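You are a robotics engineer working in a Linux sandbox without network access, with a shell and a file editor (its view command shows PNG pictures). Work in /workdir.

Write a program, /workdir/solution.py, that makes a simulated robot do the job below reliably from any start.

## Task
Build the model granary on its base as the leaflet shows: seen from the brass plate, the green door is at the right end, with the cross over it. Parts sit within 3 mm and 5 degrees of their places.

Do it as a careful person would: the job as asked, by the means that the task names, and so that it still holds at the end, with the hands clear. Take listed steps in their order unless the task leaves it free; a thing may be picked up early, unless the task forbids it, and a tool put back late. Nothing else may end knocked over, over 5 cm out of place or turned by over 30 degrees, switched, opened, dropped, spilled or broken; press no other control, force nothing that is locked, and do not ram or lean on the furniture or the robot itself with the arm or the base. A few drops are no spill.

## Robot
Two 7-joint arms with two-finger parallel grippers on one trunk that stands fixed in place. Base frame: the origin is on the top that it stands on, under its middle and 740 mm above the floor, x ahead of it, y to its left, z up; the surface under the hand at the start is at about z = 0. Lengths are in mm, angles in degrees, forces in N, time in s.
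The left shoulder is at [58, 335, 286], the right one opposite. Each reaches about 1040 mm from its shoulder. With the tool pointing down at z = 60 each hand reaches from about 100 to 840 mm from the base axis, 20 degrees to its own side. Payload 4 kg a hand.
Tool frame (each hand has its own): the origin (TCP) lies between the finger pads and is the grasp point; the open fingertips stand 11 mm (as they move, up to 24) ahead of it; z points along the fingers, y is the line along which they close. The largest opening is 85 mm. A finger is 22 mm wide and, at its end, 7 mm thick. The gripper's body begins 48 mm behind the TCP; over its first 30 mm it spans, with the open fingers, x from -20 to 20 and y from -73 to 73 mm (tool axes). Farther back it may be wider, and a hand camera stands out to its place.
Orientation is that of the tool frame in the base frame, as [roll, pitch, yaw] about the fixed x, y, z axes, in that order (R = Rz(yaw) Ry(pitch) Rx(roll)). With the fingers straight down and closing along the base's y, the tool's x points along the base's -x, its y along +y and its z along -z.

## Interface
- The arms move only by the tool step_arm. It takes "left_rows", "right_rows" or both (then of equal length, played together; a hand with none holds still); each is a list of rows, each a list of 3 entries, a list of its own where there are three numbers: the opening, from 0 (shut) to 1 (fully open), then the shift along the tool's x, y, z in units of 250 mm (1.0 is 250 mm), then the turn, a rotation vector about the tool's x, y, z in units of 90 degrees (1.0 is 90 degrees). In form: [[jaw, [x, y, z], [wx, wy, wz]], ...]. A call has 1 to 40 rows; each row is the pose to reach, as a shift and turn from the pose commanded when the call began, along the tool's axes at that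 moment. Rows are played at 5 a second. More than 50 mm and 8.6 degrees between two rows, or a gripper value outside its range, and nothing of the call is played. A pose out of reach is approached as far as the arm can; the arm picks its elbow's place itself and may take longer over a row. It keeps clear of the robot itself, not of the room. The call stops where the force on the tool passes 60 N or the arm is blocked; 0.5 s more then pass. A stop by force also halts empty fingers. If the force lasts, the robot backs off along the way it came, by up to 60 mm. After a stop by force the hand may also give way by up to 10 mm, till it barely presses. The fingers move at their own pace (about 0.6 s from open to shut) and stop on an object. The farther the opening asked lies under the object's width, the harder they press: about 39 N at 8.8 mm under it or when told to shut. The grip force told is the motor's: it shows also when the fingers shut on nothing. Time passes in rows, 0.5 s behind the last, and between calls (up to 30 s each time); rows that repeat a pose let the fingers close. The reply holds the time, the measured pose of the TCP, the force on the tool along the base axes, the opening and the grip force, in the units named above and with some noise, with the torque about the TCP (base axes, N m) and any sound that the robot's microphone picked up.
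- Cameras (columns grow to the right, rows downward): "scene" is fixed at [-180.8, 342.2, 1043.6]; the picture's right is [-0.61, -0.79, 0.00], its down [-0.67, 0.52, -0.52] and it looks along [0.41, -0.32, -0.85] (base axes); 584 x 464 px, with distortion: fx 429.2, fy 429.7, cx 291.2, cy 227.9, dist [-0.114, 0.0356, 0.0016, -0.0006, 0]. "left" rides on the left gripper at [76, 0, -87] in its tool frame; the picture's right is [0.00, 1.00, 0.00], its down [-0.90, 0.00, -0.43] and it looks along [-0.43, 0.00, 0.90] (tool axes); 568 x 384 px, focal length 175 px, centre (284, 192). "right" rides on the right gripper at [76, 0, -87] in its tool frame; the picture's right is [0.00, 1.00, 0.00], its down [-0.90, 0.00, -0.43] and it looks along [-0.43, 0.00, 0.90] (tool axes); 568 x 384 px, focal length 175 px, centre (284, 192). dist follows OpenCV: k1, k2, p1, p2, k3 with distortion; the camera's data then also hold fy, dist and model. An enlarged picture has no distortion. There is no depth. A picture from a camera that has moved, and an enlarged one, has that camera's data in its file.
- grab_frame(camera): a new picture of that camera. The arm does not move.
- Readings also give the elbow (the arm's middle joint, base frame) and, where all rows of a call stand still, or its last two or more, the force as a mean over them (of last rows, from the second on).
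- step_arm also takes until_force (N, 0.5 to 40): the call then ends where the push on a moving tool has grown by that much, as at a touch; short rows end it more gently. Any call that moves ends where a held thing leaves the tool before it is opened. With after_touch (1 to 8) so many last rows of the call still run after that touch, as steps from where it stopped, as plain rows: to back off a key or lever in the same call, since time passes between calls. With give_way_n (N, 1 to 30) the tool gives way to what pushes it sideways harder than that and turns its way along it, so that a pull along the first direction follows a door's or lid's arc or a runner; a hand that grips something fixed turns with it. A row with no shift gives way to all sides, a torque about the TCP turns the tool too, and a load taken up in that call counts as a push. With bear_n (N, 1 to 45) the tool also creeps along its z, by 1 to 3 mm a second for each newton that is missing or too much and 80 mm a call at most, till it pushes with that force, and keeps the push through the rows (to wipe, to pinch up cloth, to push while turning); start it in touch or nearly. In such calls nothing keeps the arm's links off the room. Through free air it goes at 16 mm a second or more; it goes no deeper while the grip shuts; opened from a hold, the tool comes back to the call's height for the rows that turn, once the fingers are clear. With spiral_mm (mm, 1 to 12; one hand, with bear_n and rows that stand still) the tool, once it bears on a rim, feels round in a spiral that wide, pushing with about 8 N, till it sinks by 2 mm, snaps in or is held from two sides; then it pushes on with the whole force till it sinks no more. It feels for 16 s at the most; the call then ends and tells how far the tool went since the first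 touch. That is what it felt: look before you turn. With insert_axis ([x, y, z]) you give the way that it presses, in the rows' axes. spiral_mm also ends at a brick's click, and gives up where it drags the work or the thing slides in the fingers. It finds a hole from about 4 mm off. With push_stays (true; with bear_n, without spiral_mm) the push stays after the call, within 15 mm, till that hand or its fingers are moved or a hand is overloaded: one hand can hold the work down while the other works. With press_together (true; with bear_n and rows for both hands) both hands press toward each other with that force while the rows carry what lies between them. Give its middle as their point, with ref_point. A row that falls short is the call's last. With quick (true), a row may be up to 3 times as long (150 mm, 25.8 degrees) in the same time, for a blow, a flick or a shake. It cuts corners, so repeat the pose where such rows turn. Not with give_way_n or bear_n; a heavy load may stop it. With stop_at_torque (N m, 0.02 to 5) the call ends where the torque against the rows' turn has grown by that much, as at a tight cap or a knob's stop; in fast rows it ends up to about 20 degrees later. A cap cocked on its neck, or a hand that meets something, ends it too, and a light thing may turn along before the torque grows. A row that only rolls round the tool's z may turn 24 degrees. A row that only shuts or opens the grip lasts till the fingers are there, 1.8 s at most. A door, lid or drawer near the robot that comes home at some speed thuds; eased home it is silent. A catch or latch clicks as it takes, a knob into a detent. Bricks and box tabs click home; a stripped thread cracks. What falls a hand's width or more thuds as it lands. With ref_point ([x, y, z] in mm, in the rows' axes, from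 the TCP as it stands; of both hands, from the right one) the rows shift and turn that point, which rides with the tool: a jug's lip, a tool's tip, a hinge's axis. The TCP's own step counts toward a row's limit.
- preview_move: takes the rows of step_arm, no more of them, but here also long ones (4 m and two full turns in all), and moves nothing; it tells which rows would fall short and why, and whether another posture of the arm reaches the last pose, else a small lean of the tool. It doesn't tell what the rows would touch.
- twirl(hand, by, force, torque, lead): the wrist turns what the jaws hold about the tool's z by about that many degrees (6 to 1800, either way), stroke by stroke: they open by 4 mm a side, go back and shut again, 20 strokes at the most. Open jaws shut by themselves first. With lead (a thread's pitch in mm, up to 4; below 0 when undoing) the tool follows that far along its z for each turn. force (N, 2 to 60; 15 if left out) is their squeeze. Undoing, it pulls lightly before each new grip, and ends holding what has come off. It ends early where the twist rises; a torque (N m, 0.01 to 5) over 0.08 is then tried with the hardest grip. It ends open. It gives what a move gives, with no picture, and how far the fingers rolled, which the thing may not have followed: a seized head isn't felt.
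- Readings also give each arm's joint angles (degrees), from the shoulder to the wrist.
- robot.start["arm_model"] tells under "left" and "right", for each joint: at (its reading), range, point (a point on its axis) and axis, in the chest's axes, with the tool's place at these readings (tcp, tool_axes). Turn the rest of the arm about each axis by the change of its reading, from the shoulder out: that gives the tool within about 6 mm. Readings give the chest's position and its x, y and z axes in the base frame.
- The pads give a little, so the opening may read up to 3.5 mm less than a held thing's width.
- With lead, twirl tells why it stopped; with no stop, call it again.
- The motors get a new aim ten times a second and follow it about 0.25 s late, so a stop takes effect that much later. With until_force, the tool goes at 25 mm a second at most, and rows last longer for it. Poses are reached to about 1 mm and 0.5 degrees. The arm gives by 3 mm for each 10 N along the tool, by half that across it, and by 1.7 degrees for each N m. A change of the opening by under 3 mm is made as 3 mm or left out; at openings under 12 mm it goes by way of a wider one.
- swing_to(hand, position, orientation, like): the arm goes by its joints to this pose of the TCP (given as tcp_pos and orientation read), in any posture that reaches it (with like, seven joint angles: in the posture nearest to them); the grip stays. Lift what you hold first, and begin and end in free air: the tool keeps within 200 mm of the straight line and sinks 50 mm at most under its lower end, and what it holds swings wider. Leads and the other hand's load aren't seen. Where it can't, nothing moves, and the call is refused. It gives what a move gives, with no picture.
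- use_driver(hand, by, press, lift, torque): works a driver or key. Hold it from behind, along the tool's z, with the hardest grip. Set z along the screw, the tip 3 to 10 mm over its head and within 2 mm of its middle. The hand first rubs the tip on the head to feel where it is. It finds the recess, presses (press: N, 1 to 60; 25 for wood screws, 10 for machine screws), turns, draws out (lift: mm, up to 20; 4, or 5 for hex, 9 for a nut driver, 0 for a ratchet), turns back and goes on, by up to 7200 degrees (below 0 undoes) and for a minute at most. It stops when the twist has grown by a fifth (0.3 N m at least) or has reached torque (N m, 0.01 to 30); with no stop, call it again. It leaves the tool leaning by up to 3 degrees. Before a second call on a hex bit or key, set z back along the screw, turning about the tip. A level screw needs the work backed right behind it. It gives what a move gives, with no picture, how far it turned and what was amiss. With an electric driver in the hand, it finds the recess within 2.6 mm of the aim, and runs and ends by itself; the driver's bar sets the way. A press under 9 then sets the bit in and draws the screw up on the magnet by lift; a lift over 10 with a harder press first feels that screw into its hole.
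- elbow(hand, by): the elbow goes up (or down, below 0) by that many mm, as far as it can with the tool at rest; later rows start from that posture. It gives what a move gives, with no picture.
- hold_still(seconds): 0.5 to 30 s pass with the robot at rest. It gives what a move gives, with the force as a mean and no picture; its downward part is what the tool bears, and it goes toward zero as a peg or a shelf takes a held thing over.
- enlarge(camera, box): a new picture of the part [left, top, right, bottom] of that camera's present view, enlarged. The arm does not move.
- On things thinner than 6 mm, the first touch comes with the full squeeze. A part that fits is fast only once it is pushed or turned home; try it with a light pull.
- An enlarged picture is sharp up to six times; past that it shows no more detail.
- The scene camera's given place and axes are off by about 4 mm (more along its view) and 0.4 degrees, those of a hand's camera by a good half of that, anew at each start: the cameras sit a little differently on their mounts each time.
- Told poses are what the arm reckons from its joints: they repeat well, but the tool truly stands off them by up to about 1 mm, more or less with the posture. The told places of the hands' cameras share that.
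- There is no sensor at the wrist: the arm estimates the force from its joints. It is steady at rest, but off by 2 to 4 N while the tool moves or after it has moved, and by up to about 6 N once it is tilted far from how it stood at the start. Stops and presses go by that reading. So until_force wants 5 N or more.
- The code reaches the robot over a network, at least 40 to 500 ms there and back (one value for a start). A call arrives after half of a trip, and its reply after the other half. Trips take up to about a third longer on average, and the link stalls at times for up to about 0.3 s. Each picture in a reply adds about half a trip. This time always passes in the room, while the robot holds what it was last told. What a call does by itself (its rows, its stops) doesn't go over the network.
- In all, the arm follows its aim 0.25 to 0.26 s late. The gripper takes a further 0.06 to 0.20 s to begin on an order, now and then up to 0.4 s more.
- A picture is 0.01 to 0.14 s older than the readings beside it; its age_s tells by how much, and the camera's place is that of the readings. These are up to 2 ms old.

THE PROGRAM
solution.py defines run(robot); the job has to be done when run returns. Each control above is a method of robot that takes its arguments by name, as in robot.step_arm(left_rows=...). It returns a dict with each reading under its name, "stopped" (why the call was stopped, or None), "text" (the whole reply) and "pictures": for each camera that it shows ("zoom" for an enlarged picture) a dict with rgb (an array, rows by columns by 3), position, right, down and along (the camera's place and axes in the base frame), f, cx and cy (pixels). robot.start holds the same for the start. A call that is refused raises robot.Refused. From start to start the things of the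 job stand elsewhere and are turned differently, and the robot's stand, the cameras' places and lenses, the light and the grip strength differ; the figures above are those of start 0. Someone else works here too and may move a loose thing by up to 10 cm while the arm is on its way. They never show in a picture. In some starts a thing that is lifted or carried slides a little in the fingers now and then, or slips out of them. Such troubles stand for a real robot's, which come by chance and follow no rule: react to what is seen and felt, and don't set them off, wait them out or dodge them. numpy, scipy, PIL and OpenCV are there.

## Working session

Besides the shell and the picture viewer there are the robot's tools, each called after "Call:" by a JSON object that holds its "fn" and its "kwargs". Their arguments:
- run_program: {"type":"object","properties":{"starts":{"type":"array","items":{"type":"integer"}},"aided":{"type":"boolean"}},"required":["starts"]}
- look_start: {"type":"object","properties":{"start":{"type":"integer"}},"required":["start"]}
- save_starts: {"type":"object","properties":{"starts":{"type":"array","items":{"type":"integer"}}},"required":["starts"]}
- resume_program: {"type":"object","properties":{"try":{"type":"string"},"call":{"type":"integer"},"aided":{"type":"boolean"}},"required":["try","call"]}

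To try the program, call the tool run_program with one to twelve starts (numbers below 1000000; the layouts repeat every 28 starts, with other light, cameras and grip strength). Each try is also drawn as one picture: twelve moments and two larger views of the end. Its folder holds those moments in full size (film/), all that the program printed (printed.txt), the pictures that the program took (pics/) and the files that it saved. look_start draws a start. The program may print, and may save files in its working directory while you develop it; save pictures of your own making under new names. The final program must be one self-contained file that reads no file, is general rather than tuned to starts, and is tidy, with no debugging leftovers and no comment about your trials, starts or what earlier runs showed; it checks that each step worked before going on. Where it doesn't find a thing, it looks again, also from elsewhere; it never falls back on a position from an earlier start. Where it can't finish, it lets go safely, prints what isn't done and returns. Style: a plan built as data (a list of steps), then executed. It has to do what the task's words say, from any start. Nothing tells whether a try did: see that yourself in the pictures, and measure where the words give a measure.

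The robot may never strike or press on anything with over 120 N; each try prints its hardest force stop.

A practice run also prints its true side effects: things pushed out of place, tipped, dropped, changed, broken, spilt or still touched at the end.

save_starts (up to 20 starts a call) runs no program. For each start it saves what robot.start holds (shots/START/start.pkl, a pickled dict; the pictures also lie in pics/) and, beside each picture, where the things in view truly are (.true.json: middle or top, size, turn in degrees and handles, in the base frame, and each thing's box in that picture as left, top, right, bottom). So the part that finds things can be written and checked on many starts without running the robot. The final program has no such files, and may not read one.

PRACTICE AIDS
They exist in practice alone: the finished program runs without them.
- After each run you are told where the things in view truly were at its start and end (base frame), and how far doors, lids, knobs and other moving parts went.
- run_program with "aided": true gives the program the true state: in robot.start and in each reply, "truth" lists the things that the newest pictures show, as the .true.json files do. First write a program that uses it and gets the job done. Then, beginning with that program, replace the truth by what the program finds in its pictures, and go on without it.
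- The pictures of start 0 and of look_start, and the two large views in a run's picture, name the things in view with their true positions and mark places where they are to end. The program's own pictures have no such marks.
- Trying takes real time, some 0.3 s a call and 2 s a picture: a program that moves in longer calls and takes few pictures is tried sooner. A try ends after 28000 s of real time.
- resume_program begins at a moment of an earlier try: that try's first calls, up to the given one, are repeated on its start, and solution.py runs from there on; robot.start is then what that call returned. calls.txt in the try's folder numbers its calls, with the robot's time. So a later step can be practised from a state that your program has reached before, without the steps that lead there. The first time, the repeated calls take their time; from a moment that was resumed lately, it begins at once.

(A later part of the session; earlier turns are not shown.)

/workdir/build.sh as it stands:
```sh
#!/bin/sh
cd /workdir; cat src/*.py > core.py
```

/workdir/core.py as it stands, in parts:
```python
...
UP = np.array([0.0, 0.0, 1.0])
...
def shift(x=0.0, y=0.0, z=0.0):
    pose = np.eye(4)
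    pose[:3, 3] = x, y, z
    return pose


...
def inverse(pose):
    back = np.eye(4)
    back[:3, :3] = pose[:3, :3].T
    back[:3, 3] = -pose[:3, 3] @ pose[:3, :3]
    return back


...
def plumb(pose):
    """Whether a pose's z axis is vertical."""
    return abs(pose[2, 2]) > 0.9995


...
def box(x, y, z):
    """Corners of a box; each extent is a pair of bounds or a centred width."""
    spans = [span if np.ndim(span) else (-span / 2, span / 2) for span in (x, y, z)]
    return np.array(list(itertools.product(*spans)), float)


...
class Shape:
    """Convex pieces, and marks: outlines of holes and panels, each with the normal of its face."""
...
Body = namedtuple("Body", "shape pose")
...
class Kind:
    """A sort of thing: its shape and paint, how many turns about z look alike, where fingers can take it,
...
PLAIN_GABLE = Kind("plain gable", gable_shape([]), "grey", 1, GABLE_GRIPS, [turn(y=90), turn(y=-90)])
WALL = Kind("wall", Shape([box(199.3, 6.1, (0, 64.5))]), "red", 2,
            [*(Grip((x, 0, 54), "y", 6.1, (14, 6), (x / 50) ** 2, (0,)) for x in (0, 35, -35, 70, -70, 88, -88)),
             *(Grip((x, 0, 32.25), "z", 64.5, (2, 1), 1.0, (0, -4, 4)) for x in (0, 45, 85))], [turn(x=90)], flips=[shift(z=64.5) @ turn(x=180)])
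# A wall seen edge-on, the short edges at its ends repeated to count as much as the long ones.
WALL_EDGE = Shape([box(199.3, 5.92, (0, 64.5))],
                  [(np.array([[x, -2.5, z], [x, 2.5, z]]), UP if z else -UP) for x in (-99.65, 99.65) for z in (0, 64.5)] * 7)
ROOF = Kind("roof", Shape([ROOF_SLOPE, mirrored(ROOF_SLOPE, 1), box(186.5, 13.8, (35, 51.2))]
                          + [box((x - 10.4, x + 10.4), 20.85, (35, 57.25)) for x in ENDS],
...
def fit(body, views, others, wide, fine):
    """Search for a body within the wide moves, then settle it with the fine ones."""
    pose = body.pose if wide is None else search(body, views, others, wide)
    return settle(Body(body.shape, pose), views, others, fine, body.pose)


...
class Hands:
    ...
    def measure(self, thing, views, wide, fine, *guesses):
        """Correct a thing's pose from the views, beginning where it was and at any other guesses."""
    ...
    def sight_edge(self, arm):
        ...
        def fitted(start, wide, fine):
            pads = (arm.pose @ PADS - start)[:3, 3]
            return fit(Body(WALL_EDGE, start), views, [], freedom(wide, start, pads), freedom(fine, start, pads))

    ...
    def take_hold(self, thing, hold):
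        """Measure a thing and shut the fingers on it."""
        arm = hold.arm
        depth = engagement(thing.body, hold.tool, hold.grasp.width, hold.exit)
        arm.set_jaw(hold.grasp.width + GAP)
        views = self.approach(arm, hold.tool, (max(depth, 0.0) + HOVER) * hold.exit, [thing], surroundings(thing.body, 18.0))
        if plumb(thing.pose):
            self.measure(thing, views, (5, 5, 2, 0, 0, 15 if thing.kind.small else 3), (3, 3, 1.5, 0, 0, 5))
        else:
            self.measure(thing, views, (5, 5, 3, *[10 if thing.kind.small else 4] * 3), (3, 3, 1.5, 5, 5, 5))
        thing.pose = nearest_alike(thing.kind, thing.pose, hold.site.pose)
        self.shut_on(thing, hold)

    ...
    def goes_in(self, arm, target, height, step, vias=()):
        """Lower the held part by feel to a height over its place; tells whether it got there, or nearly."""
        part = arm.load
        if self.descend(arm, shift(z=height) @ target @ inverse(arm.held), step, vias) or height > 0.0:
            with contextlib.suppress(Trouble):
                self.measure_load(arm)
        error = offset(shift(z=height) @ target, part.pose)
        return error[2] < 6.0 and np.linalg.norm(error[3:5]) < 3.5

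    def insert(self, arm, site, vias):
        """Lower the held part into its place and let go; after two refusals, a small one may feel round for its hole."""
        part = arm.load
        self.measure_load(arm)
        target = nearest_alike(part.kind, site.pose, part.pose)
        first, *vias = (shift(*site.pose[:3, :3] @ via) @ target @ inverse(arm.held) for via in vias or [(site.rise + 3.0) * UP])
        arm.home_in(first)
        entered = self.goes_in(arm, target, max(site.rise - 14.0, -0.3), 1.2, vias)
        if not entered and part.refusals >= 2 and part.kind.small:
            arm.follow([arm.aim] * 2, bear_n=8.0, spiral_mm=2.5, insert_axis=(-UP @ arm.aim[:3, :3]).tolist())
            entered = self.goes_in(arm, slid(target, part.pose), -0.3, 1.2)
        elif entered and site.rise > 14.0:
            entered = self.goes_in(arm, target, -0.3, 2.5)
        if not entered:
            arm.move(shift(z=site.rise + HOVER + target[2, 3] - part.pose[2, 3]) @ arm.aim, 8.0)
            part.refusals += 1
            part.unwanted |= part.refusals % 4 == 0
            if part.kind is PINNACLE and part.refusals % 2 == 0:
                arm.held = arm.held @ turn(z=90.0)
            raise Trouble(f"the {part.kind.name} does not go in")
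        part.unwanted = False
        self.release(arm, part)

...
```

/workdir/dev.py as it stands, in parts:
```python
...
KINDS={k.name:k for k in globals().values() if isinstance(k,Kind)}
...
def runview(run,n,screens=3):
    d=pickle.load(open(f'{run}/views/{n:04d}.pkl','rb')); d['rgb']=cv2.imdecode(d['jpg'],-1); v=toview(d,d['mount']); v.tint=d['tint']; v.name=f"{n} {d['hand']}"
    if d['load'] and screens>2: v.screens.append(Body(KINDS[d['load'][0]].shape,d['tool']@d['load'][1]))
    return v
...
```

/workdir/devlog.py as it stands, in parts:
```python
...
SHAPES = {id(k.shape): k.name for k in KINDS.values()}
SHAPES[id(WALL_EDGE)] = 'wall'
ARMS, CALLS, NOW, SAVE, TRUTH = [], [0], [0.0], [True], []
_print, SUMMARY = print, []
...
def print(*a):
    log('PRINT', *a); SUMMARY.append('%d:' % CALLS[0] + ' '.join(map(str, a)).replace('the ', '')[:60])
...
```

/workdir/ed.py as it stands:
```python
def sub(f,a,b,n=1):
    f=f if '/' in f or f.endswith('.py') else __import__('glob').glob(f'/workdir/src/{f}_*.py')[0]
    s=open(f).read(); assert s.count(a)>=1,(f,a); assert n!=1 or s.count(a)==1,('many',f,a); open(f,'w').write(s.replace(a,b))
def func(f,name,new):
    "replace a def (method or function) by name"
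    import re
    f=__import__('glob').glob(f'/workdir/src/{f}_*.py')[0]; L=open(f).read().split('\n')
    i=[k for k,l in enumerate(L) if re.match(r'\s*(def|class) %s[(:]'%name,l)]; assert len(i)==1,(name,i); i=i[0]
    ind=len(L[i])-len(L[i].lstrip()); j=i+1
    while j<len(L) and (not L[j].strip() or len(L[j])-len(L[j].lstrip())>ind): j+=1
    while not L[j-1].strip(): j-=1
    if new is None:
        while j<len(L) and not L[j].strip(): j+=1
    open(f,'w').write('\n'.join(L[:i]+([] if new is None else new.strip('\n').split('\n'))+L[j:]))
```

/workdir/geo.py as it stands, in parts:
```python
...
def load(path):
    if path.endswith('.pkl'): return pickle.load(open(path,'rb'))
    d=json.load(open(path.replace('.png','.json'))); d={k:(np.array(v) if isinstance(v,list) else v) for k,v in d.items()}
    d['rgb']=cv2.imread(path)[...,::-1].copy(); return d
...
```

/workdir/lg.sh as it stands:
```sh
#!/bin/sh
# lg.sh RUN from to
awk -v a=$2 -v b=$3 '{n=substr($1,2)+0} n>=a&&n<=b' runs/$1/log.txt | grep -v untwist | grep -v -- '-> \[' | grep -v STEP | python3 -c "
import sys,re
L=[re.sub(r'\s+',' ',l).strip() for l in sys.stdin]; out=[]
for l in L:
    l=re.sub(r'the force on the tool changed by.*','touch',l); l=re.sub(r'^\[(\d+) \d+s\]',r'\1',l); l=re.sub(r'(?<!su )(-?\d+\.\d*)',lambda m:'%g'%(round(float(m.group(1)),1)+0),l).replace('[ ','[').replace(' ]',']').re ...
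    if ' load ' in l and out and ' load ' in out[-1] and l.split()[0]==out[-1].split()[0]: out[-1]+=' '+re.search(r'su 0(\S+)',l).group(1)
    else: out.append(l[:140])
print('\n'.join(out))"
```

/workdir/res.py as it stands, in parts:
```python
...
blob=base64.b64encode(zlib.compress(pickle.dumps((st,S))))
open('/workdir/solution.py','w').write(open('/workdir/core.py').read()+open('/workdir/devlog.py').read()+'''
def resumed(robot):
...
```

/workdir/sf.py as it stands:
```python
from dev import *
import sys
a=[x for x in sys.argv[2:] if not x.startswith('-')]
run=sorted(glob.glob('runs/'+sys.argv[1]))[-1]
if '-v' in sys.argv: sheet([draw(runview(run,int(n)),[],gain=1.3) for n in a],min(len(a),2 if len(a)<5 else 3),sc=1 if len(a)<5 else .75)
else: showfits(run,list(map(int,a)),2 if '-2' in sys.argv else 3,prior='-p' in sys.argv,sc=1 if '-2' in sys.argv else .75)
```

Call:
{"fn": "resume_program", "kwargs": {"try": "027_start10", "call": 579, "aided": true}}

```text
start 10: the program ran to its end; ended at 903 s after 79 calls; force stops 0; side effects: hg floor is still touched; picture: runs/031_start10/film.png
truly, at the start (base frame, mm): granary base middle [366.0, -205.0, 11.0], turned -80.0 degrees; granary pillar middle [448.0, 71.0, 39.0], turned -83.0 degrees; pillar capstone middle [164.0, 229.0, 6.0], turned -114.0 degrees; granary pillar middle [342.0, -65.0, 29.0], turned 100.0 degrees; pillar capstone middle [153.0, -12.0, 6.0], turned 105.0 degrees; granary pillar middle [376.0, 75.0, 39.0], turned -152.0 degrees; pillar capstone middle [187.0, -120.0, 6.0], turned -150.0 degrees; granary pillar middle [525.0, -166.0, 39.0], turned -52.0 degrees; pillar capstone middle [382.0, 203.0, 6.0], turned -179.0 degrees; granary pillar middle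 [229.0, -262.0, 39.0], turned 116.0 degrees; pillar capstone middle [275.0, 264.0, 6.0], turned -149.0 degrees; granary pillar middle [247.0, 141.0, 39.0], turned -137.0 degrees; pillar capstone middle [501.0, -6.0, 6.0], turned 169.0 degrees; granary floor middle [380.0, -511.0, 19.0], turned -80.0 degrees; door gable middle [520.0, -464.0, 59.0], turned 97.0 degrees; plain gable middle [527.0, -520.0, 59.0], turned -83.0 degrees
truly, at the end (base frame, mm): granary base middle [366.0, -205.0, 11.0], turned -80.0 degrees; granary pillar middle [351.0, -287.0, 51.0], turned 100.0 degrees; pillar capstone middle [351.0, -286.0, 74.0], turned 165.0 degrees; granary pillar middle [324.0, -133.0, 51.0], turned 13.0 degrees; pillar capstone middle [337.0, -210.0, 74.0], turned 120.0 degrees; granary pillar middle [395.0, -200.0, 51.0], turned 100.0 degrees; pillar capstone middle [323.0, -134.0, 74.0], turned -172.0 degrees; granary pillar middle [381.0, -123.0, 51.0], turned -169.0 degrees; pillar capstone middle [394.0, -199.0, 74.0], turned 87.0 degrees; granary pillar middle [338.0, -210.0, 51.0], turned 100.0 degrees; pillar capstone middle [409.0, -276.0, 74.0], turned 100.0 degrees; granary pillar middle [409.0, -277.0, 51.0], turned 11.0 degrees; pillar capstone middle [380.0, -123.0, 74.0], turned -167.0 degrees; granary floor middle [366.0, -205.0, 130.0], turned -79.0 degrees; door gable middle [520.0, -464.0, 59.0], turned 97.0 degrees; plain gable middle [527.0, -520.0, 59.0], turned -83.0 degrees
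guide [ 0.2 -0.1 -0.1]
(3.5, 0) first 11.0 spiral 10.7 (19s) then 10.1 at [ 2.6 -3.9] in hand [0.4 0.4]
(-3.5, 0) first 10.4 spiral 10.5 (19s) then 10.5 at [2.9 5.4] in hand [0.5 0.5]
guide [-0.  -0.1 -0. ]
(0, 3.5) first 10.0 spiral 6.1 (19s) then 5.7 at [2.7 2.5] in hand [1.1 3.1]
(0, -3.5) first 10.4 spiral 11.0 (19s) then 10.6 at [-4.2 -0.1] in hand [0.2 0.1]
guide [0.1 0.2 0. ]
(2.5, 2.5) first 1.5
(-2.5, -2.5) first 10.6 spiral 11.1 (19s) then 10.6 at [-4.  2.] in hand [0.2 0.2]
guide [ 0.1 -0.4 -0.1]
```

```bash
cd /workdir; export OMP_NUM_THREADS=1; python3 - <<'E'
from ed import *
sub('k','if not entered and part.refusals >= 2 and part.kind.small:','if not entered and part.kind.small:')
sub('k','and let go; after two refusals, a small one may feel round for its hole.','and let go; a small one that meets a rim feels round for its hole.')
E
sh build.sh; ./lg.sh 027_start8 972 1035 | grep -v "jaw" | cut -c1-120; echo; ./lg.sh 027_start11 985 1003 | cut -c1-120
```

```text
977 fit#344 measure wall [-0.8 -1.4 0.5 0 0 -0.1] su 0.79 n 162
978 home_in err [-0.1 -0.3 -0.3 0.1 0.3 0.2]
979 descend short 0 err [-0.3 0.3 -0.2 0.1 0.3 0.1] F [-1.1 -0.2 1.7]
984 fit#345 load wall [-0.1 0 0.2 0 0 -0.1] su 0.89 n 222 .90 .89
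995 fit#348 measure door gable [-1.5 -0.8 -0.2 0 0 0] su 0.59 n 119
995 fit#349 measure plain gable [-2 0.5 1 0 0 0] su 0.79 n 307
997 fit#350 load wall [-0.1 0.1 -0.7 0 0 0.1] su 0.85 n 221 .83 .87
998 home_in err [-0.1 0.4 -0.4 -0.1 -0.1 -0.1]
999 descend short 0 err [0.3 1.1 2.8 0.2 -0.9 0.2] F [-1.3 3 4.6]
1001 fit#353 load wall [0 -0.2 -2.8 0 0 0.2] su 0.85 n 219 .87 .87
1002 PRINT back wall: the wall does not go in
1008 fit#356 measure door gable [-0.2 -0.2 0 0 0 -0.1] su 0.60 n 97
1008 fit#357 measure plain gable [-0.1 -0.1 -0.5 0 0 -0.2] su 0.81 n 228
1010 fit#358 load wall [-0.2 0.2 -0.8 0 0 -0.1] su 0.86 n 221 .84 .88
1011 home_in err [0.3 0 -0.3 -0.1 -0.1 0.1]
1012 descend short 0 err [0.2 1.2 3.4 0.3 -0.8 0.2] F [-1.7 0 5.3]
1014 fit#361 load wall [-0.1 -0.1 -0.9 0 0 0] su 0.82 n 223 .82 .81
1015 step_arm STOP stopped in row 16 (right hand): touch
1015 descend short 30.8 err [0.6 1.4 30.8 0.1 -0.8 0.4] F [-0.8 1.4 0.8]
1017 fit#364 load wall [0.7 -0.2 -9.7 0 0 0] su 0.57 n 210 .74 .74
1018 PRINT back wall: the wall does not go in
1024 fit#367 measure door gable [-0.6 0.6 0.2 0 0 0.2] su 0.63 n 88
1024 fit#368 measure plain gable [0.1 -0.2 -0.1 0 0 0] su 0.77 n 251
1026 fit#369 load wall [0.1 -0.2 0.2 0 0 -0.2] su 0.80 n 228 .80 .85
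1028 home_in err [-0.2 0.2 0.1 -0.2 -0.1 0.1]
1029 descend short 0 err [0.1 0.7 0 -0.3 0 0.1] F [0.2 -1.1 0.3]
1031 fit#372 load wall [0 -0.4 0.2 0 0 -0.1] su 0.84 n 240 .77 .85
1032 descend short 0 err [1.4 0.6 3.1 -0.2 0.6 0.3] F [2.1 0.5 5.3]

988 fit#328 measure door gable [0.1 -0.3 -0.3 0 0 -0.1] su 0.53 n 132
988 fit#329 measure plain gable [0.2 -0.1 0 0 0 0.1] su 0.77 n 291
990 fit#330 load wall [0 -0.2 0.7 0 0 0] su 0.87 n 220 .86 .86
994 home_in err [-0.2 0 -0.6 0 -0.1 0.4]
995 descend short 0 err [-0.8 0.7 0.2 0 -0.1 0.3] F [0.4 -0.4 0.4]
997 fit#333 load wall [0.2 -0.6 0.1 0 0 0] su 0.84 n 219 .84 .84
998 step_arm STOP stopped in row 24 (right hand): touch
998 descend short 2 err [-0.5 -0.1 2 0.1 -0.2 0.3] F [0.2 0.6 0.6]
1000 fit#336 load wall [-0.3 0.4 -3.4 0 0 0.1] su 0.79 n 221 .80 .80
1001 PRINT back wall: the wall does not go in
```

```bash
cd /workdir; export OMP_NUM_THREADS=1; python3 - <<'E'
from ed import *
sub('k','step, vias) or height > 0.0:','step, vias) > 3.0 or height > 0.0:')
E
./lg.sh 027_start6 680 900 | grep -v "jaw\|home_in\|gable" | cut -c1-125
```

```text
684 fit#290 measure wall [-0.5 0.1 -0.1 0 0 -0.5] su 0.88 n 165
689 descend short 0 err [-0.5 -0.3 -0.5 0 0.2 0.3] F [0.5 0.4 1.4]
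694 fit#291 load wall [-0.6 -0.3 1.5 0 0 -0.3] su 0.88 n 221 .88 .88
696 FORCED DROP
697 step_arm STOP the held thing left the tool []
697 SLIP wall at [474.1 -288.4 120.2] width 0
697 PRINT back wall: the wall slipped out of the fingers
699 search wall [474.1 -288.4 120.2]
716 found wall [488.9 -299.4 8.6] up [-0.2 0 1] lost []
716 pick wall [488.9 -299.4 8.6] right cost 0.2 tilt 13 width 6.1 rise 10 exit [0 0 1]
723 fit#294 measure wall [-2.4 -0.2 0 0.3 2.1 0.1] su 0.80 n 193
725 descend short 0 err [-0.1 0.3 -0.1 0.1 0.3 0] F [0.1 0.5 2.3]
730 fit#295 load wall [0.1 0.2 2.1 0.1 0 -0.4] su 0.56 n 222 .47 .56
739 fit#300 load wall [0.4 -0.4 -1.5 0 0 0.2] su 0.58 n 216 .58 .59
743 descend short 0 err [-0.8 0.6 2 0.8 0.1 0.3] F [-0.6 0.2 3.9]
745 fit#303 load wall [-0.1 -0.4 4.9 0 0 0] su 0.52 n 219 .54 .54
746 PRINT back wall: the wall does not go in
756 fit#308 load wall [-0.1 0.4 -0.1 0 0 -0.2] su 0.55 n 213 .55 .53
759 descend short 0 err [-0.8 0.4 1.2 -0.3 -0.1 -0.4] F [-1.3 0.1 4.4]
761 fit#311 load wall [-0.3 0 1.5 0 0 -0.2] su 0.47 n 229 .46 .47
762 step_arm STOP stopped in row 16 (right hand): touch
762 descend short 30.2 err [-1.6 0 30.2 -0.5 -0.1 -0.4] F [-0.6 1.8 2]
764 fit#314 load wall [0.6 -0.1 9 0 0 0.6] su 0.54 n 229 .23 .50
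765 PRINT back wall: the wall does not go in
773 fit#319 load wall [0.2 0.2 -0.2 0 0 0.1] su 0.52 n 225 .55 .58
776 descend short 0 err [0.4 0.1 0.6 0.1 0.2 -0.1] F [1.1 1.4 1.4]
778 fit#322 load wall [-0.8 0 -0.6 0 -0.1 0] su 0.55 n 227 .63 .60
779 step_arm STOP stopped in row 11 (right hand): touch
779 descend short 40.2 err [0.3 0.4 40.2 0.1 0.1 -0.2] F [0.6 1.2 1.7]
781 fit#325 load wall [0 0.5 0.1 0 0 0.6] su 0.27 n 239 .39 .58
782 PRINT back wall: the wall does not go in
792 fit#330 load wall [-0.3 0.2 -0.5 0 0 0] su 0.49 n 472 .49 .51
796 descend short 0 err [0 0 1.4 0.8 0.3 0.4] F [1.1 0.9 3.9]
798 fit#333 load wall [0 -0.2 6.3 0 0 0.1] su 0.16 n 545 .51 .53
799 PRINT back wall: the wall does not go in
799 set_down wall [183.4 -157.4 0] up [0 0 1] cost 0.6 tilt 33
805 fit#336 load wall [-0.2 -0.2 1.5 0 0 0] su 0.50 n 317 .51 .52
806 descend short 0 err [1.8 -0.4 0 0.1 0.8 0.1] F [3 2 4.1]
807 step_arm STOP stopped in row 4 (right hand): touch
807 descend short 6.8 err [1.6 -0.6 6.5 0.4 0.6 0.1] F [1.7 1.2 0.9]
809 pick wall [183.4 -157.4 0] right cost 0.1 tilt 10 width 6.1 rise 0 exit [0 0 1]
816 fit#339 measure wall [-1.6 0 0.3 0 0 -0.8] su 0.79 n 185
820 descend short 0 err [-0.2 -0.7 0.1 -0.2 -0.2 -0.1] F [0.2 0.5 1.8]
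825 fit#340 load wall [-0.2 -0.4 0.7 0 0 -0.4] su 0.30 n 266 .30 .30
825 PRINT back wall: the wall does not sit in the fingers as it should
825 set_down wall [183.4 -157.4 0] up [0 0 1] cost 0.1 tilt 10
829 fit#343 load wall [-0.2 0 1.1 0 0 -0.4] su 0.29 n 267 .21 .29
830 descend short 0 err [-0.4 -0.2 0 -0.2 -0.3 -0.4] F [0.6 1.6 0.1]
831 descend short 0 err [-0.1 0.1 1.5 -0.2 -0.3 -0.3] F [0.1 2 4.7]
833 pick wall [183.4 -157.4 0] right cost 0.1 tilt 10 width 6.1 rise 0 exit [0 0 1]
840 fit#346 measure wall [0 -0.6 0.3 0 0 -0.6] su 0.78 n 186
846 descend short 0 err [-0.4 -0.6 -0.3 0 0.5 -0.1] F [-0.2 1.3 1]
851 fit#347 load wall [0.7 -0.9 -1 0 0 -0.2] su 0.27 n 268 .17 .31
851 PRINT back wall: the wall does not sit in the fingers as it should
851 set_down wall [183.4 -157.4 0] up [0 0 1] cost 0.1 tilt 10
855 fit#350 load wall [0.6 -0.4 0.9 0 0 -0.2] su 0.31 n 266 .28 .32
856 descend short 0 err [0 -0.3 0.2 0.1 0.5 0.1] F [0.9 -0.1 0.7]
857 step_arm STOP stopped in row 6 (right hand): touch
857 descend short 1.6 err [0.3 -0.5 1.5 0.1 0.4 0.1] F [0 1.2 0.8]
859 pick wall [183.4 -157.4 0] right cost 0.1 tilt 10 width 6.1 rise 0 exit [0 0 1]
866 fit#353 measure wall [-0.3 -1.1 0.4 0 0 -0.1] su 0.78 n 187
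872 descend short 0 err [-0.6 0.3 -0.1 0.2 -0.4 -0.1] F [0.4 1.7 0.5]
877 fit#354 load wall [0.1 -0.7 0.2 0 0 -0.2] su 0.28 n 267 .28 .31
877 PRINT back wall: the wall does not sit in the fingers as it should
877 PRINT Stopped: no way is left for back wall. Not done: back wall, centring the floor, roof, cross, pinnacle, centring the
877 set_down wall [183.4 -157.4 0] up [0 0 1] cost 0.1 tilt 10
881 fit#357 load wall [0.7 -0.5 0.2 0 0 -0.3] su 0.31 n 269 .16 .33
882 descend short 0 err [-0.2 0.6 0.3 0.1 -0.1 -0.3] F [0.1 1.1 0.9]
883 descend short 0 err [-0.6 0.5 1.5 0.1 -0.4 -0.3] F [-0.7 1.8 5]
```

```bash
cd /workdir; export OMP_NUM_THREADS=1; python3 sf.py 027_start6 294 295 340 && echo ok
```

```text
ok
```

View /workdir/v/a.png

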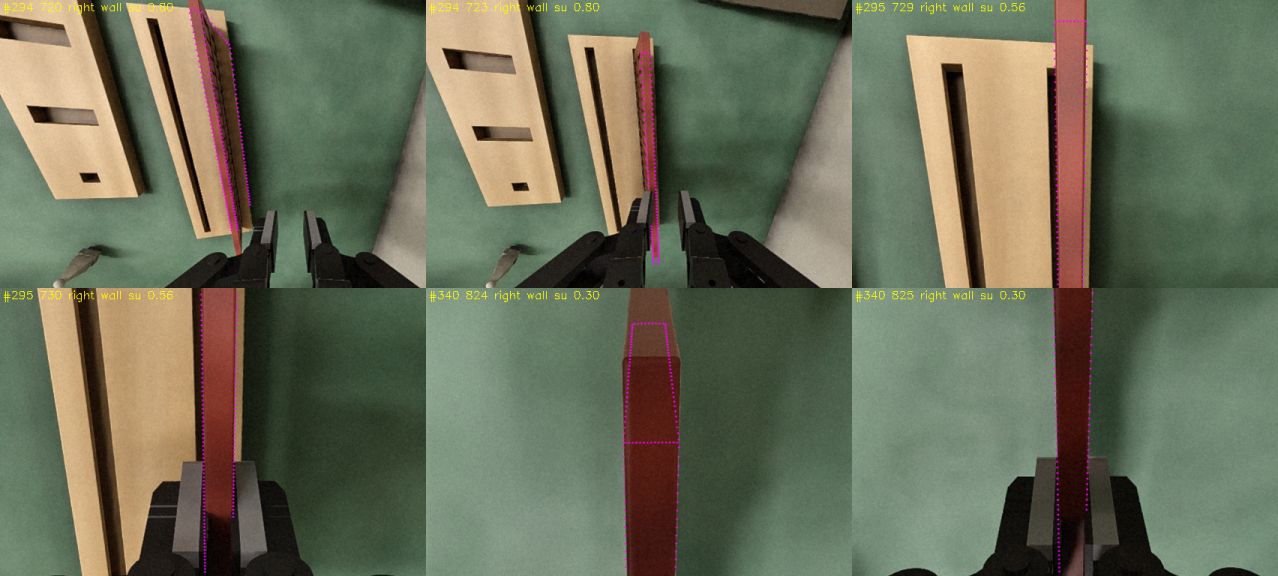

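```bash
cd /workdir; export OMP_NUM_THREADS=1; sh build.sh; cat > t63.py <<'E'
from dev import *
for run in sorted(glob.glob('runs/027*')):
  F=pickle.load(open(f'{run}/fits.pkl','rb'))
  for i,f in enumerate(F):
    if f['kind']!='wall' or f['who']!='measure' or abs(f['wide']).max()<4: continue
    V=[runview(run,n,k) for n,k in zip(f['views'],f['screens'])]; out=[]
    for shape in (WALL.shape,WALL_EDGE):
      R=[fit(Body(shape,f['prior']@shift(x)),V,[Body(KINDS[a].shape,b) for a,b in f['others']],f['wide'],f['fine']) for x in (0,-9,9)]
      out+=['%.1f:%.2f'%((inverse(f['prior'])@r.pose)[0,3],r.support) for r in R]+['|']
    print(run[5:],i,*out)
E
python3 t63.py
```

```text
027_start0 307 -0.5:0.87 -8.3:0.83 8.6:0.83 | -0.4:0.80 -8.3:0.71 -0.4:0.80 |
027_start0 311 -0.3:0.84 -8.4:0.79 8.8:0.80 | -0.4:0.85 -8.4:0.72 3.0:0.69 |
027_start0 315 0.6:0.64 -8.7:0.55 10.1:0.59 | 0.3:0.64 -8.8:0.50 11.8:0.57 |
027_start1 290 -0.1:0.82 -8.9:0.75 8.8:0.76 | -0.1:0.89 -0.1:0.89 3.8:0.75 |
027_start1 294 0.0:0.76 -9.0:0.70 12.7:0.69 | 0.0:0.81 -9.8:0.48 3.9:0.72 |
027_start11 310 0.5:0.75 -8.8:0.67 5.6:0.73 | 0.4:0.79 -4.2:0.46 7.2:0.71 |
027_start11 324 -0.6:0.84 -8.3:0.79 8.8:0.80 | 0.7:0.85 -8.3:0.70 6.0:0.61 |
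027_start12 275 0.6:0.82 -9.3:0.81 9.1:0.78 | 0.9:0.84 -11.2:0.72 11.3:0.66 |
027_start12 289 0.2:0.75 -8.8:0.73 9.1:0.72 | 0.3:0.77 -12.0:0.68 1.2:0.77 |
027_start14 269 -0.4:0.82 -7.9:0.78 8.6:0.79 | -0.5:0.83 -7.9:0.72 10.0:0.63 |
027_start14 286 -1.0:0.79 -8.1:0.75 8.1:0.77 | -0.9:0.75 -8.0:0.69 8.1:0.60 |
027_start15 274 0.3:0.89 -8.1:0.84 8.9:0.85 | 0.3:0.90 -8.1:0.72 8.7:0.65 |
027_start15 288 0.5:0.90 -8.0:0.84 8.9:0.84 | 0.5:0.92 -14.5:0.71 0.5:0.92 |
027_start4 275 -0.5:0.85 -8.9:0.80 8.1:0.81 | -0.6:0.87 -14.3:0.69 8.2:0.61 |
027_start4 292 -0.7:0.76 -8.8:0.70 8.4:0.70 | -0.7:0.79 -0.8:0.79 11.4:0.56 |
027_start4 296 -0.2:0.82 -9.0:0.77 10.5:0.79 | -0.8:0.80 -1.0:0.79 8.2:0.59 |
027_start6 276 0.4:0.90 -7.7:0.85 9.0:0.87 | 0.2:0.90 -7.6:0.76 7.9:0.71 |
027_start6 290 0.0:0.88 -8.1:0.83 8.7:0.86 | -0.2:0.91 -14.5:0.74 10.4:0.72 |
027_start6 294 0.6:0.80 -9.8:0.82 9.4:0.80 | 1.1:0.65 -9.9:0.85 14.2:0.67 |
027_start6 339 1.6:0.79 -7.5:0.82 10.6:0.76 | -4.2:0.64 -7.4:0.82 8.5:0.57 |
027_start6 346 -0.0:0.78 -8.9:0.82 9.4:0.76 | -5.0:0.63 -8.9:0.81 9.4:0.57 |
027_start6 353 0.3:0.78 -8.6:0.82 8.9:0.74 | -5.1:0.63 -8.6:0.81 5.1:0.56 |
027_start8 314 -1.2:0.86 -9.3:0.81 7.2:0.78 | -1.3:0.90 -1.3:0.90 4.3:0.68 |
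027_start8 318 -1.0:0.73 -10.4:0.72 9.9:0.67 | -1.0:0.75 -10.6:0.74 7.7:0.68 |
027_start8 324 0.1:0.72 -9.1:0.68 3.5:0.71 | 0.1:0.72 -9.1:0.69 3.5:0.71 |
027_start8 330 -1.6:0.74 -2.3:0.73 8.5:0.65 | -2.2:0.80 -2.6:0.80 -0.2:0.68 |
027_start8 344 -1.6:0.79 -8.6:0.73 7.6:0.77 | -1.6:0.84 -1.7:0.84 7.4:0.71 |
027_start9 263 -0.2:0.87 -7.9:0.83 8.8:0.81 | -0.2:0.87 -7.8:0.72 8.6:0.61 |
027_start9 277 -0.3:0.83 -8.0:0.79 8.7:0.79 | -0.3:0.86 -7.9:0.71 10.6:0.65 |
```

```bash
cd /workdir; export OMP_NUM_THREADS=1; python3 - <<'E'
from ed import *
sub('c','''# A wall seen edge-on, the short edges at its ends repeated to count as much as the long ones.
WALL_EDGE = Shape([box(199.3, 5.92, (0, 64.5))],
                  [(np.array([[x, -2.5, z], [x, 2.5, z]]), UP if z else -UP) for x in (-99.65, 99.65) for z in (0, 64.5)] * 7)
''','')
sub('c','''WALL = Kind("wall", Shape([box(199.3, 6.1, (0, 64.5))]), "red", 2,''','''# The short edges at a wall's ends, repeated to count as much as the long ones.
WALL_ENDS = [(np.array([[x, -2.5, z], [x, 2.5, z]]), UP if z else -UP) for x in (-99.65, 99.65) for z in (0, 64.5)] * 7
WALL = Kind("wall", Shape([box(199.3, 5.92, (0, 64.5))], WALL_ENDS), "red", 2,''')
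sub('k','Body(WALL_EDGE, start)','Body(WALL.shape, start)')
sub('k','''        if plumb(thing.pose):
            self.measure(thing, views, (5, 5, 2, 0, 0, 15 if thing.kind.small else 3), (3, 3, 1.5, 0, 0, 5))
        else:
            self.measure(thing, views, (5, 5, 3, *[10 if thing.kind.small else 4] * 3), (3, 3, 1.5, 5, 5, 5))
''','''        guesses = [thing.pose @ shift(x) for x in (-9.0, 9.0) if thing.kind is WALL and not thing.carrier]
        if plumb(thing.pose):
            self.measure(thing, views, (5, 5, 2, 0, 0, 15 if thing.kind.small else 3), (3, 3, 1.5, 0, 0, 5), *guesses)
        else:
            self.measure(thing, views, (5, 5, 3, *[10 if thing.kind.small else 4] * 3), (3, 3, 1.5, 5, 5, 5), *guesses)
''')
sub('devlog.py',"SHAPES[id(WALL_EDGE)] = 'wall'\n","")
E
sh build.sh; sed -i "s/.replace('fitted','load')/.replace('fitted','load').replace('slid_down','load').replace('swung','load')/" lg.sh; ./lg.sh 027_start0 830 960 | grep -v "home_in\|gable" | cut -c1-125; cat dg.py; cat src/i_plan.py
```

```text
841 fit#299 measure floor [-0.2 -0.2 0.5 0 0 0] su 0.68 n 590
844 descend short 0 err [-0.1 -0.1 0.3 0 -0.1 -0.1] F [-0.6 1.5 0.8]
850 pick wall [578.5 -507.6 6.7] right cost 0 tilt 0 width 6.1 rise 12 exit [0 0 1]
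858 fit#307 measure wall [-0.5 0.4 -0.3 0 0 0.1] su 0.87 n 166
860 descend short 0 err [0.2 -0.5 -0.4 0 0.2 -0.2] F [-1.4 0.1 1.3]
861 jaw -3.9 -> 6.1 38N F [-1.5 0.2 2.1]
865 fit#308 load wall [0.1 0.1 -0.5 0 0 0.1] su 0.87 n 220 .87 .87
867 FORCED DROP
868 step_arm STOP the held thing left the tool []
868 SLIP wall at [577.2 -507.6 197.2] width 0
868 PRINT front wall: the wall slipped out of the fingers
870 search wall [577.2 -507.6 197.2]
886 found wall [515.7 -512.9 20.7] up [1 0.2 0] lost []
886 pick wall [618.1 -502.2 6.7] right cost 0 tilt 0 width 6.1 rise 12 exit [0 0 1]
895 fit#311 measure wall [-0.6 0.2 -0.4 0 0 0.1] su 0.84 n 167
897 descend short 0 err [0 0.4 -0.1 0.2 -0.1 0] F [-1.6 0.1 1.7]
898 jaw -3.9 -> 6.1 38N F [-2.1 -0.1 1.2]
902 fit#312 load wall [0 0.5 0.9 0 0 0] su 0.71 n 221 .73 .74
904 FORCED DROP
905 step_arm STOP the held thing left the tool []
905 SLIP wall at [616 -502.2 236.4] width 0
905 PRINT front wall: the wall slipped out of the fingers
907 search wall [616 -502.2 236.4]
923 found wall [615.4 -504.2 21.4] up [-1 -0.2 0.1] lost []
923 pick wall [615.4 -504.2 21.4] right cost 4.7 tilt 8 width 64.5 rise 4 exit [0 0 1]
932 fit#315 measure wall [5.1 0.3 -1 -0.3 -1.5 -0.5] su 0.64 n 234
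937 descend short 0 err [0.2 0 -0.9 0.1 0 -0.1] F [-0.5 -0.1 0.2]
938 jaw 54.5 -> 66.9 39N F [-0.4 0.6 3.2]
940 SLIP wall at [619.5 -503.7 50.2] width 56.8
940 PRINT front wall: the wall slipped out of the fingers
942 search wall [619.5 -503.7 50.2]
959 found wall [617.8 -504.2 21.4] up [-1 -0.1 0.1] lost []
959 clear_way wall ['wall']
959 clear_way wall ['wall', 'wall']
959 clear_way wall ['wall', 'wall']
959 clear_way wall ['wall', 'wall']
959 clear_way wall ['wall', 'wall']
959 clear_way wall ['wall', 'wall']
959 clear_way wall ['wall', 'wall']
959 clear_way wall ['wall', 'wall']
959 clear_way wall ['wall', 'wall']
959 clear_way wall ['wall', 'wall']
959 clear_way wall ['wall', 'wall']
959 clear_way wall ['wall', 'wall']
959 clear_way wall ['wall', 'wall']
959 clear_way wall ['wall', 'wall']
959 clear_way wall ['wall', 'wall']
959 clear_way wall ['wall', 'wall']
959 clear_way wall ['wall', 'wall']
959 clear_way wall ['wall', 'wall']
959 clear_way wall ['wall', 'wall']
959 clear_way wall ['wall', 'wall']
959 clear_way wall ['wall', 'wall']
959 clear_way wall ['wall', 'wall']
959 clear_way wall ['wall', 'wall']
959 clear_way wall ['wall', 'wall']
959 clear_way wall ['wall', 'wall']
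959 clear_way wall ['wall', 'wall']
959 clear_way wall ['wall', 'wall']
959 clear_way wall ['wall', 'wall']
959 clear_way wall ['wall', 'wall']
959 clear_way wall ['wall', 'wall']
959 clear_way wall ['wall', 'wall']
959 clear_way wall ['wall', 'wall']
959 clear_way wall ['wall', 'wall']
959 clear_way wall ['wall', 'wall']
959 clear_way wall ['wall', 'wall']
959 PRINT Stopped: no way is left for front wall. Not done: front wall, back wall, centring the floor, roof, cross, pinnacle,
from sim import *
import collections
def upto(n,name):
    b=layout(n)
    for st in PLAN:
        if st.name==name: return b,st
        if not isinstance(st,Put): continue
        s=b.site(st); p=min([t for t in b.cell.of_kind(st.kind) if t.place is None],key=lambda t:apart(t.pose,s.pose)[0]); p.pose,p.place,p.carrier=s.pose,st.place,b.built['base']; b.built[st.name]=p
def why(c,P,arm,T,w,way):
    for share in (0,.2,.6,1):
        pose=shift(*share*way)@T; hand=[Body(s,pose) for s in (*gripper(w+GAP),gripper(w)[0])]+[Body(CAMERA_CASE,pose)]; O=P.obstacles[arm]
        (st,),(el,)=arm.postures([pose]); fore=np.linspace(el,carry(pose,-WRIST*UP),5); cs=np.vstack([carry(b.pose,b.shape.corners) for b in hand])
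        if not np.isfinite(st): return 'posture%g'%share
        if not c.within_bounds(cs) or not c.within_bounds(fore,40): return 'bounds'
        if clearance(fore,O.tall,70)<70: return 'forearm'
        if min(lowest(hand[1]),lowest(hand[-1]))<6: return 'low'
        for b in O.bodies:
            if c.room(arm,pose,hand[:-1],Obstacles([b],carry(b.pose,b.shape.skin(5.0 if b.shape.radius<160 else 14.)),[]),3)<1.5: return SHAPES.get(id(b.shape),'robot')+'%g'%share
def diag(b,part,site):
    c=b.cell; P=Planner(c,part)
    for arm in c.arms:
        tools,st=P.strains(arm,part.kind.grasps,site); res=collections.Counter(); ok=[]
        for k,j in np.argwhere(np.isfinite(st)):
            g=part.kind.grasps[k]; T=tools[k,j]; way=(max(site.rise,engagement(Body(part.shape,site.pose),T,g.width,UP))+HOVER)*UP; t=P.tightness(arm,T,g.width,way)
            if np.isfinite(t): ok.append('%.1f+%.1f+%.1f/%d'%(g.cost,st[k,j],t,round(tilt_of(T))))
            else: res[why(c,P,arm,T,g.width,way)]+=1
        print('  ',arm.name,'of',st.size,dict(res),len(ok),sorted(ok,key=lambda s:eval(s.split('/')[0]))[:5])
if __name__=='__main__':
    b,st=upto(sys.argv[1],sys.argv[2])
    for p in b.cell.of_kind(st.kind):
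        if p.place is None:
            print('pick',p.pose[:3,3],bearing(p.pose[:,0]),p.pose[:3,2]); diag(b,p,Planner(b.cell,p).start)
            print('put',b.site(st).pose[:3,3]); diag(b,p,b.site(st))
            if p.carrier: print('rack',p.carrier.pose[:3,3],bearing(p.carrier.pose[:,0])); diag(b,p.carrier,Site(p.carrier.pose,0))
# ---------------------------------------------------------------- choosing arm and grasp

# A pose for a thing, and how far it must rise to be free there.
Site = namedtuple("Site", "pose rise")

# One arm's grasp of a thing at a site: the tool's pose, and the direction in which the hand comes and goes.
Hold = namedtuple("Hold", "cost arm grasp site tool exit", defaults=[None] * 3)

# A carry in one grasp.  It ends at a site, or in the air with the other hand's hold.
Leg = namedtuple("Leg", "cost pick put taker", defaults=[None])

IN_HAND = None
HOVER = 22.0
HARDEST = 60.0
SLIDE_SHIFT, SLIDE_TURN = 38.0, 24.0


def engagement(body, tool, width, exit_):
    """How far the fingers must go in a direction to be clear of a body."""
    return (carry(body.pose, body.shape.corners) @ exit_).max() - (carry(tool, gripper(width)[0].corners) @ exit_).min()


def closing_hand(tool, width):
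    """The room that a hand takes up while it closes on something."""
    return [Body(shape, tool) for shape in (*gripper(width + GAP), gripper(width)[0])]


def hands_clear(tools, widths):
    """Whether two hands keep clear of each other."""
    hands = [closing_hand(tool, width) + [Body(CAMERA_CASE, tool)] for tool, width in zip(tools, widths)]
    return all(clearance(carry(pose, shape.skin(12.0 if shape.radius > 100 else 4.0)), other, 9.0) >= 9.0
               for one, other in (hands, hands[::-1]) for shape, pose in one)


@functools.cache
def air_poses():
    """Poses of all sorts in the room between the arms."""
    dice = np.random.default_rng(0)
    poses = np.tile(np.eye(4), (1500, 1, 1))
    poses[:, :3, :3] = Rotation.from_quat(dice.normal(size=(1500, 4))).as_matrix()
    poses[:, :3, 3] = dice.uniform((280, -130, 150), (620, 130, 340), (1500, 3))
    return poses


class Planner:
    """Finds the easiest way to bring one thing to a site, among the other things but those gone and with some bodies added."""

    def __init__(self, cell, thing, gone=(), added=()):
        self.cell, self.thing, self.kind = cell, thing, thing.kind
        self.obstacles = {arm: cell.obstacles(arm, thing, *cell.riders(thing), *gone, added=added) for arm in cell.arms}
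        self.bodies = cell.bodies(thing, *cell.riders(thing), *gone) + list(added)
        self.known = {}

    def start(self):
        """The site where the thing is now."""
        if any(arm.load is self.thing for arm in self.cell.arms):
            return IN_HAND
        skin = carry(self.thing.pose, self.kind.shape.skin(3.0))
        rise = next((rise for rise in range(0, 80, 2) if clearance(skin + rise * UP, self.bodies, 0.0) > -1.5), 80)
        return Site(self.thing.pose, rise + 2.0 * (rise > 0))

    def elbow_room(self, points):
        """How far the points are, seen from above, from anything that stands on the table."""
        cloud = np.vstack([obstacles.cloud for obstacles in self.obstacles.values()])
        return cKDTree(cloud[cloud[:, 2] < 130.0, :2]).query(points[:, :2])[0]

    def strains(self, arm, grasps, site):
        """Tool poses for each grasp and each alike turn of the thing at a site, and how awkward they are."""
        tools = site.pose @ self.kind.symmetries @ np.array([grasp.tool for grasp in grasps])[:, None]
        tips = np.array([(own[:, 2, :3] @ gripper(grasp.width)[0].corners.T).min(1) for own, grasp in zip(tools, grasps)])
        clear = (tips + tools[..., 2, 3] > 0.9) & (tools[..., 2, 2] < 0.3)
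        flat = tools[clear]
        strains = np.full(clear.shape, np.inf)
        strains[clear] = arm.strain(flat, shift(z=site.rise + HOVER) @ flat) + (np.arccos(np.clip(-flat[:, 2, 2], -1, 1)) / 0.74) ** 2
        return tools, strains

    def tightness(self, arm, tool, width, way):
        """How closely the hand passes other things along a way to a pose: 0 is clear, infinite is blocked."""
        key = (arm, tool.round(2).tobytes(), width, way.round(1).tobytes())
            least = 7.0
            for share in (0.0, 0.2, 0.6, 1.0):
                pose = shift(*share * way) @ tool
                if least >= 1.5:
                    least = self.cell.room(arm, pose, closing_hand(pose, width), self.obstacles[arm], least)
            self.known[key] = ((7.0 - least) / 2.5) ** 2 if least >= 1.5 else np.inf

    def hold(self, arm, grasp, site, tools, strains, limit=HARDEST):
        """The best hold that one grasp leaves at a site; the hand comes from above, or else along its fingers."""
        best = None
        for k in np.argsort(strains):
            exits = [(UP, 0.0), (-tools[k, :3, 2], 3.0)] if site.rise == 0.0 and -0.98 < tools[k, 2, 2] < -0.3 else [(UP, 0.0)]
            for exit_, extra in exits:
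                if strains[k] + extra < limit:
                    length = max(site.rise, engagement(Body(self.kind.shape, site.pose), tools[k], grasp.width, exit_)) + HOVER
                    cost = strains[k] + extra + self.tightness(arm, tools[k], grasp.width, length * exit_)
                    if cost < limit:
                        best, limit = Hold(cost, arm, grasp, site, tools[k], exit_), cost
        return best

    def holds(self, site):
        """Holds of the thing at a site, or in free air if that has no pose: the easiest first, and no two much alike."""
        if site is IN_HAND:
            return [Hold(0.0, arm, arm.grasp._replace(tool=inverse(arm.held))) for arm in self.cell.arms if arm.load]
        grasps, found = self.kind.grasps, []
        costs = np.array([grasp.cost for grasp in grasps])
        traits = np.array([grasp.tool[:3] * [2.0, 0.0, 2.0, 0.07] for grasp in grasps])
        for arm in self.cell.arms:
            tools, strains = (None, np.zeros((len(grasps), 1))) if site.pose is None else self.strains(arm, grasps, site)
            bounds = costs + strains.min(1)
            while bounds.min() < HARDEST:
                k = bounds.argmin()
                hold = Hold(0.0, arm, grasps[k]) if tools is None else self.hold(arm, grasps[k], site, tools[k], strains[k])
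                bounds[k] = np.inf
                if hold:
                    found.append(hold._replace(cost=hold.cost + costs[k]))
                    bounds[np.linalg.norm(traits - traits[k], axis=(1, 2)) < 0.9] = np.inf
        return sorted(found, key=lambda hold: hold.cost)

    def leg(self, start, end, limit=HARDEST):
        """The easiest carry from one site to another in a single grasp, if there is one under the limit."""
        if start is IN_HAND:
            pick, = self.holds(IN_HAND)
            (tools,), (strains,) = self.strains(pick.arm, [pick.grasp], end)
            put = self.hold(pick.arm, pick.grasp, end, tools, strains, limit)
            return put and Leg(put.cost, pick, put)
        grasps, options, best = self.kind.grasps, [], None
        for arm in self.cell.arms:
            (picks, pick_strains), (puts, put_strains) = (self.strains(arm, grasps, site) for site in (start, end))
            for k, grasp in enumerate(grasps):
                bound = grasp.cost + pick_strains[k].min() + put_strains[k].min()
                options.append((bound, arm, grasp, (picks[k], pick_strains[k]), (puts[k], put_strains[k])))
        for bound, arm, grasp, picking, putting in sorted(options, key=lambda option: option[0]):
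            if bound >= limit:
                break
            pick = self.hold(arm, grasp, start, *picking, limit - grasp.cost - putting[1].min())
            put = pick and self.hold(arm, grasp, end, *putting, limit - grasp.cost - pick.cost)
            if put:
                limit = grasp.cost + pick.cost + put.cost
                best = Leg(limit, pick, put)
        return best

    def effort(self, site):
        """How hard it is to take hold of the thing at a site."""
        leg = self.leg(site, site)
        return leg.cost / 2 if leg else np.inf

    def free_sites(self, near, rest):
        """Places on open table where the thing can rest in a given way, the nearest to a point first."""
        points = self.cell.spots(25.0)
        points = points[np.argsort(np.linalg.norm(points - near, axis=1))]
        corners = carry(rest, self.kind.shape.corners)
        middle = (corners.min(0) + corners.max(0)) / 2 * [1, 1, 0]
        span = np.abs(corners - middle)[:, :2].max() + 35.0
        points = points[self.cell.on_table(points, span) & (self.elbow_room(points) > span)]
        yaws = np.arange(0.0, 360.0 / self.kind.turns, 30.0) if abs(rest[2, 2]) > 0.99 else np.arange(0.0, 360.0, 45.0)
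        while len(points):
            yield from (Site(shift(*points[0]) @ turn(z=yaw) @ shift(*-middle) @ rest, 0.0) for yaw in yaws)
            points = points[np.linalg.norm(points - points[0], axis=1) > 70.0]

    def aside(self):
        """An easy carry to the open table, where the thing stands upright if it can."""
        if not self.holds(self.start):
            return None
        for limit, rest in itertools.product((2.5, 10.0, HARDEST), self.kind.rests):
            for site in itertools.islice(self.free_sites(self.thing.pose[:3, 3], rest), 80):
                leg = self.leg(self.start, site, limit)
                if leg:
                    return leg
        return None

    def by_table(self, end, limit):
        """The first leg of the easiest way under the limit that sets the thing down and goes on in a new grasp."""
        near, best = (self.thing.pose[:3, 3] + end.pose[:3, 3]) / 2, None
        for rest in self.kind.rests[:1 if self.thing.pose[2, 2] > 0.9 else 2]:
            for site in itertools.islice(self.free_sites(near, rest), 60):
                onward = limit > 0.0 and self.leg(end, site, limit)
                first = onward and self.leg(self.start, site, limit - onward.cost)
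                if first:
                    best, limit = first, first.cost + onward.cost - 0.5
        return best

    def meeting(self, giver, taker):
        """The leg that brings the thing in one hold to where the other hand can take it in another, if there is one."""
        holds, poses = (giver, taker), air_poses() @ shift(*-self.kind.shape.centre)
        for symmetry in self.kind.symmetries if giver.arm is not taker.arm else ():
            tools = giver.grasp.tool, symmetry @ taker.grasp.tool
            if not hands_clear(tools, [hold.grasp.width for hold in holds]):
                continue
            costs = np.maximum(90.0 - self.elbow_room(air_poses()[:, :3, 3]), 0.0) / 40.0 + air_poses()[:, 2, 3] / 200.0
            for hold, tool in zip(holds, tools):
                inward = -hold.arm.side * (poses @ tool @ shift(z=-WRIST))[:, 1, 3]
                costs += hold.arm.strain(poses @ tool, poses @ tool @ shift(z=-80.0)) + (np.maximum(inward + 120.0, 0.0) / 70.0) ** 2
            for k in np.argsort(costs)[:min(30, (costs < 15.0).sum())]:
                put, take = (hold._replace(site=Site(poses[k], 0.0), tool=poses[k] @ tool, exit=-(poses[k] @ tool)[:3, 2])
                             for hold, tool in zip(holds, tools))
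                if all(self.in_the_open(hold, Body(self.kind.shape, poses[k])) for hold in (put, take)):
                    return Leg(costs[k], giver, put, take)
        return None

    def in_the_open(self, hold, body):
        return all(self.cell.room(hold.arm, pose, closing_hand(pose, hold.grasp.width) + [body], self.obstacles[hold.arm], 35.0) >= 35.0
                   for pose in (hold.tool, shift(*80.0 * hold.exit - 30.0 * UP) @ hold.tool))

    def by_hand(self, end):
        """The first leg of a way on which the thing passes from hand to hand, once or else twice."""
        firsts, lasts = self.holds(self.start)[:16], self.holds(end)[:24]
        for first, last in sorted(itertools.product(firsts, lasts), key=lambda pair: pair[0].cost + pair[1].cost):
            leg = self.meeting(first, last)
            if leg:
                return leg
        for middle in self.holds(Site(None, 0.0)) if lasts else ():
            leg = next(filter(None, (self.meeting(first, middle) for first in firsts)), None)
            if leg and any(self.meeting(middle, last) for last in lasts):
                return leg
        return None

    def way(self, end):
        """The first leg of the easiest way to a site: straight there, or by a change of grasp."""
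        straight = self.leg(self.start, end)
        if not (straight or self.holds(self.start)):
            return None
        limit = straight.cost - self.kind.regrasp if straight else HARDEST
        return self.by_table(end, limit) or straight or self.by_hand(end)

    def slide(self, pose):
        """The easiest way to slide the thing over the table to a pose, if nothing is in its way."""
        start, end, skin, best = Site(self.thing.pose, 0.0), Site(pose, 0.0), self.kind.loaded_skin(5.0), None
        gaps = [clearance(carry(one, skin), self.bodies, 8.0) for one in [start.pose] + between(start.pose, pose, 10.0)]
        if min(gaps) < gaps[0] - 1.0 or not self.cell.on_table(carry(pose, skin)).all():
            return None
        for arm in self.cell.arms:
            (picks, pick_strains), (puts, put_strains) = (self.strains(arm, self.kind.grasps, site) for site in (start, end))
            for k, side in np.argwhere(np.isfinite(pick_strains + put_strains)):
                grasp = self.kind.grasps[k]
                limit = (best.cost if best else HARDEST) - grasp.cost
                pick = self.hold(arm, grasp, start, picks[k, [side]], pick_strains[k, [side]], limit)
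                put = pick and self.hold(arm, grasp, end, puts[k, [side]], put_strains[k, [side]], limit - pick.cost)
                if put:
                    best = Leg(grasp.cost + pick.cost + put.cost, pick, put)
        return best

    def shunt(self, ahead):
        """A short slide of a rack, well within what leaves it in its place, that makes its parts easiest to take with some bodies added."""
        rack, riders = self.thing, self.cell.riders(self.thing)
        planner = Planner(self.cell, riders[0], [rack, *riders], ahead)
        costs = np.array([grasp.cost for grasp in planner.kind.grasps])

        def sites(pose):
            return [Site(pose @ inverse(rack.pose) @ rider.pose, 12.0) for rider in riders]

        def promise(pose):
            return sum(min((costs + planner.strains(arm, planner.kind.grasps, site)[1].min(1)).min() for arm in self.cell.arms) for site in sites(pose))

        moves = itertools.product((0.5, 1.0), range(0, 360, 30), (-1.0, -0.5, 0.0, 0.5, 1.0))
        poses = [nudge(rack.pose, np.array([*carry(turn(z=heading), [far * SLIDE_SHIFT, 0, 0]), 0, 0, spin * SLIDE_TURN])) for far, heading, spin in moves]
        best, least = None, sum(map(planner.effort, sites(rack.pose))) - 8.0
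        for hope, pose in sorted(((promise(pose), pose) for pose in poses if least > 0.0), key=lambda pair: pair[0]):
            leg = hope < least and self.slide(pose)
            effort = sum(map(planner.effort, sites(pose))) + leg.cost / 10 if leg else np.inf
            if effort < least:
                best, least = leg, effort - 0.3
        return best
```

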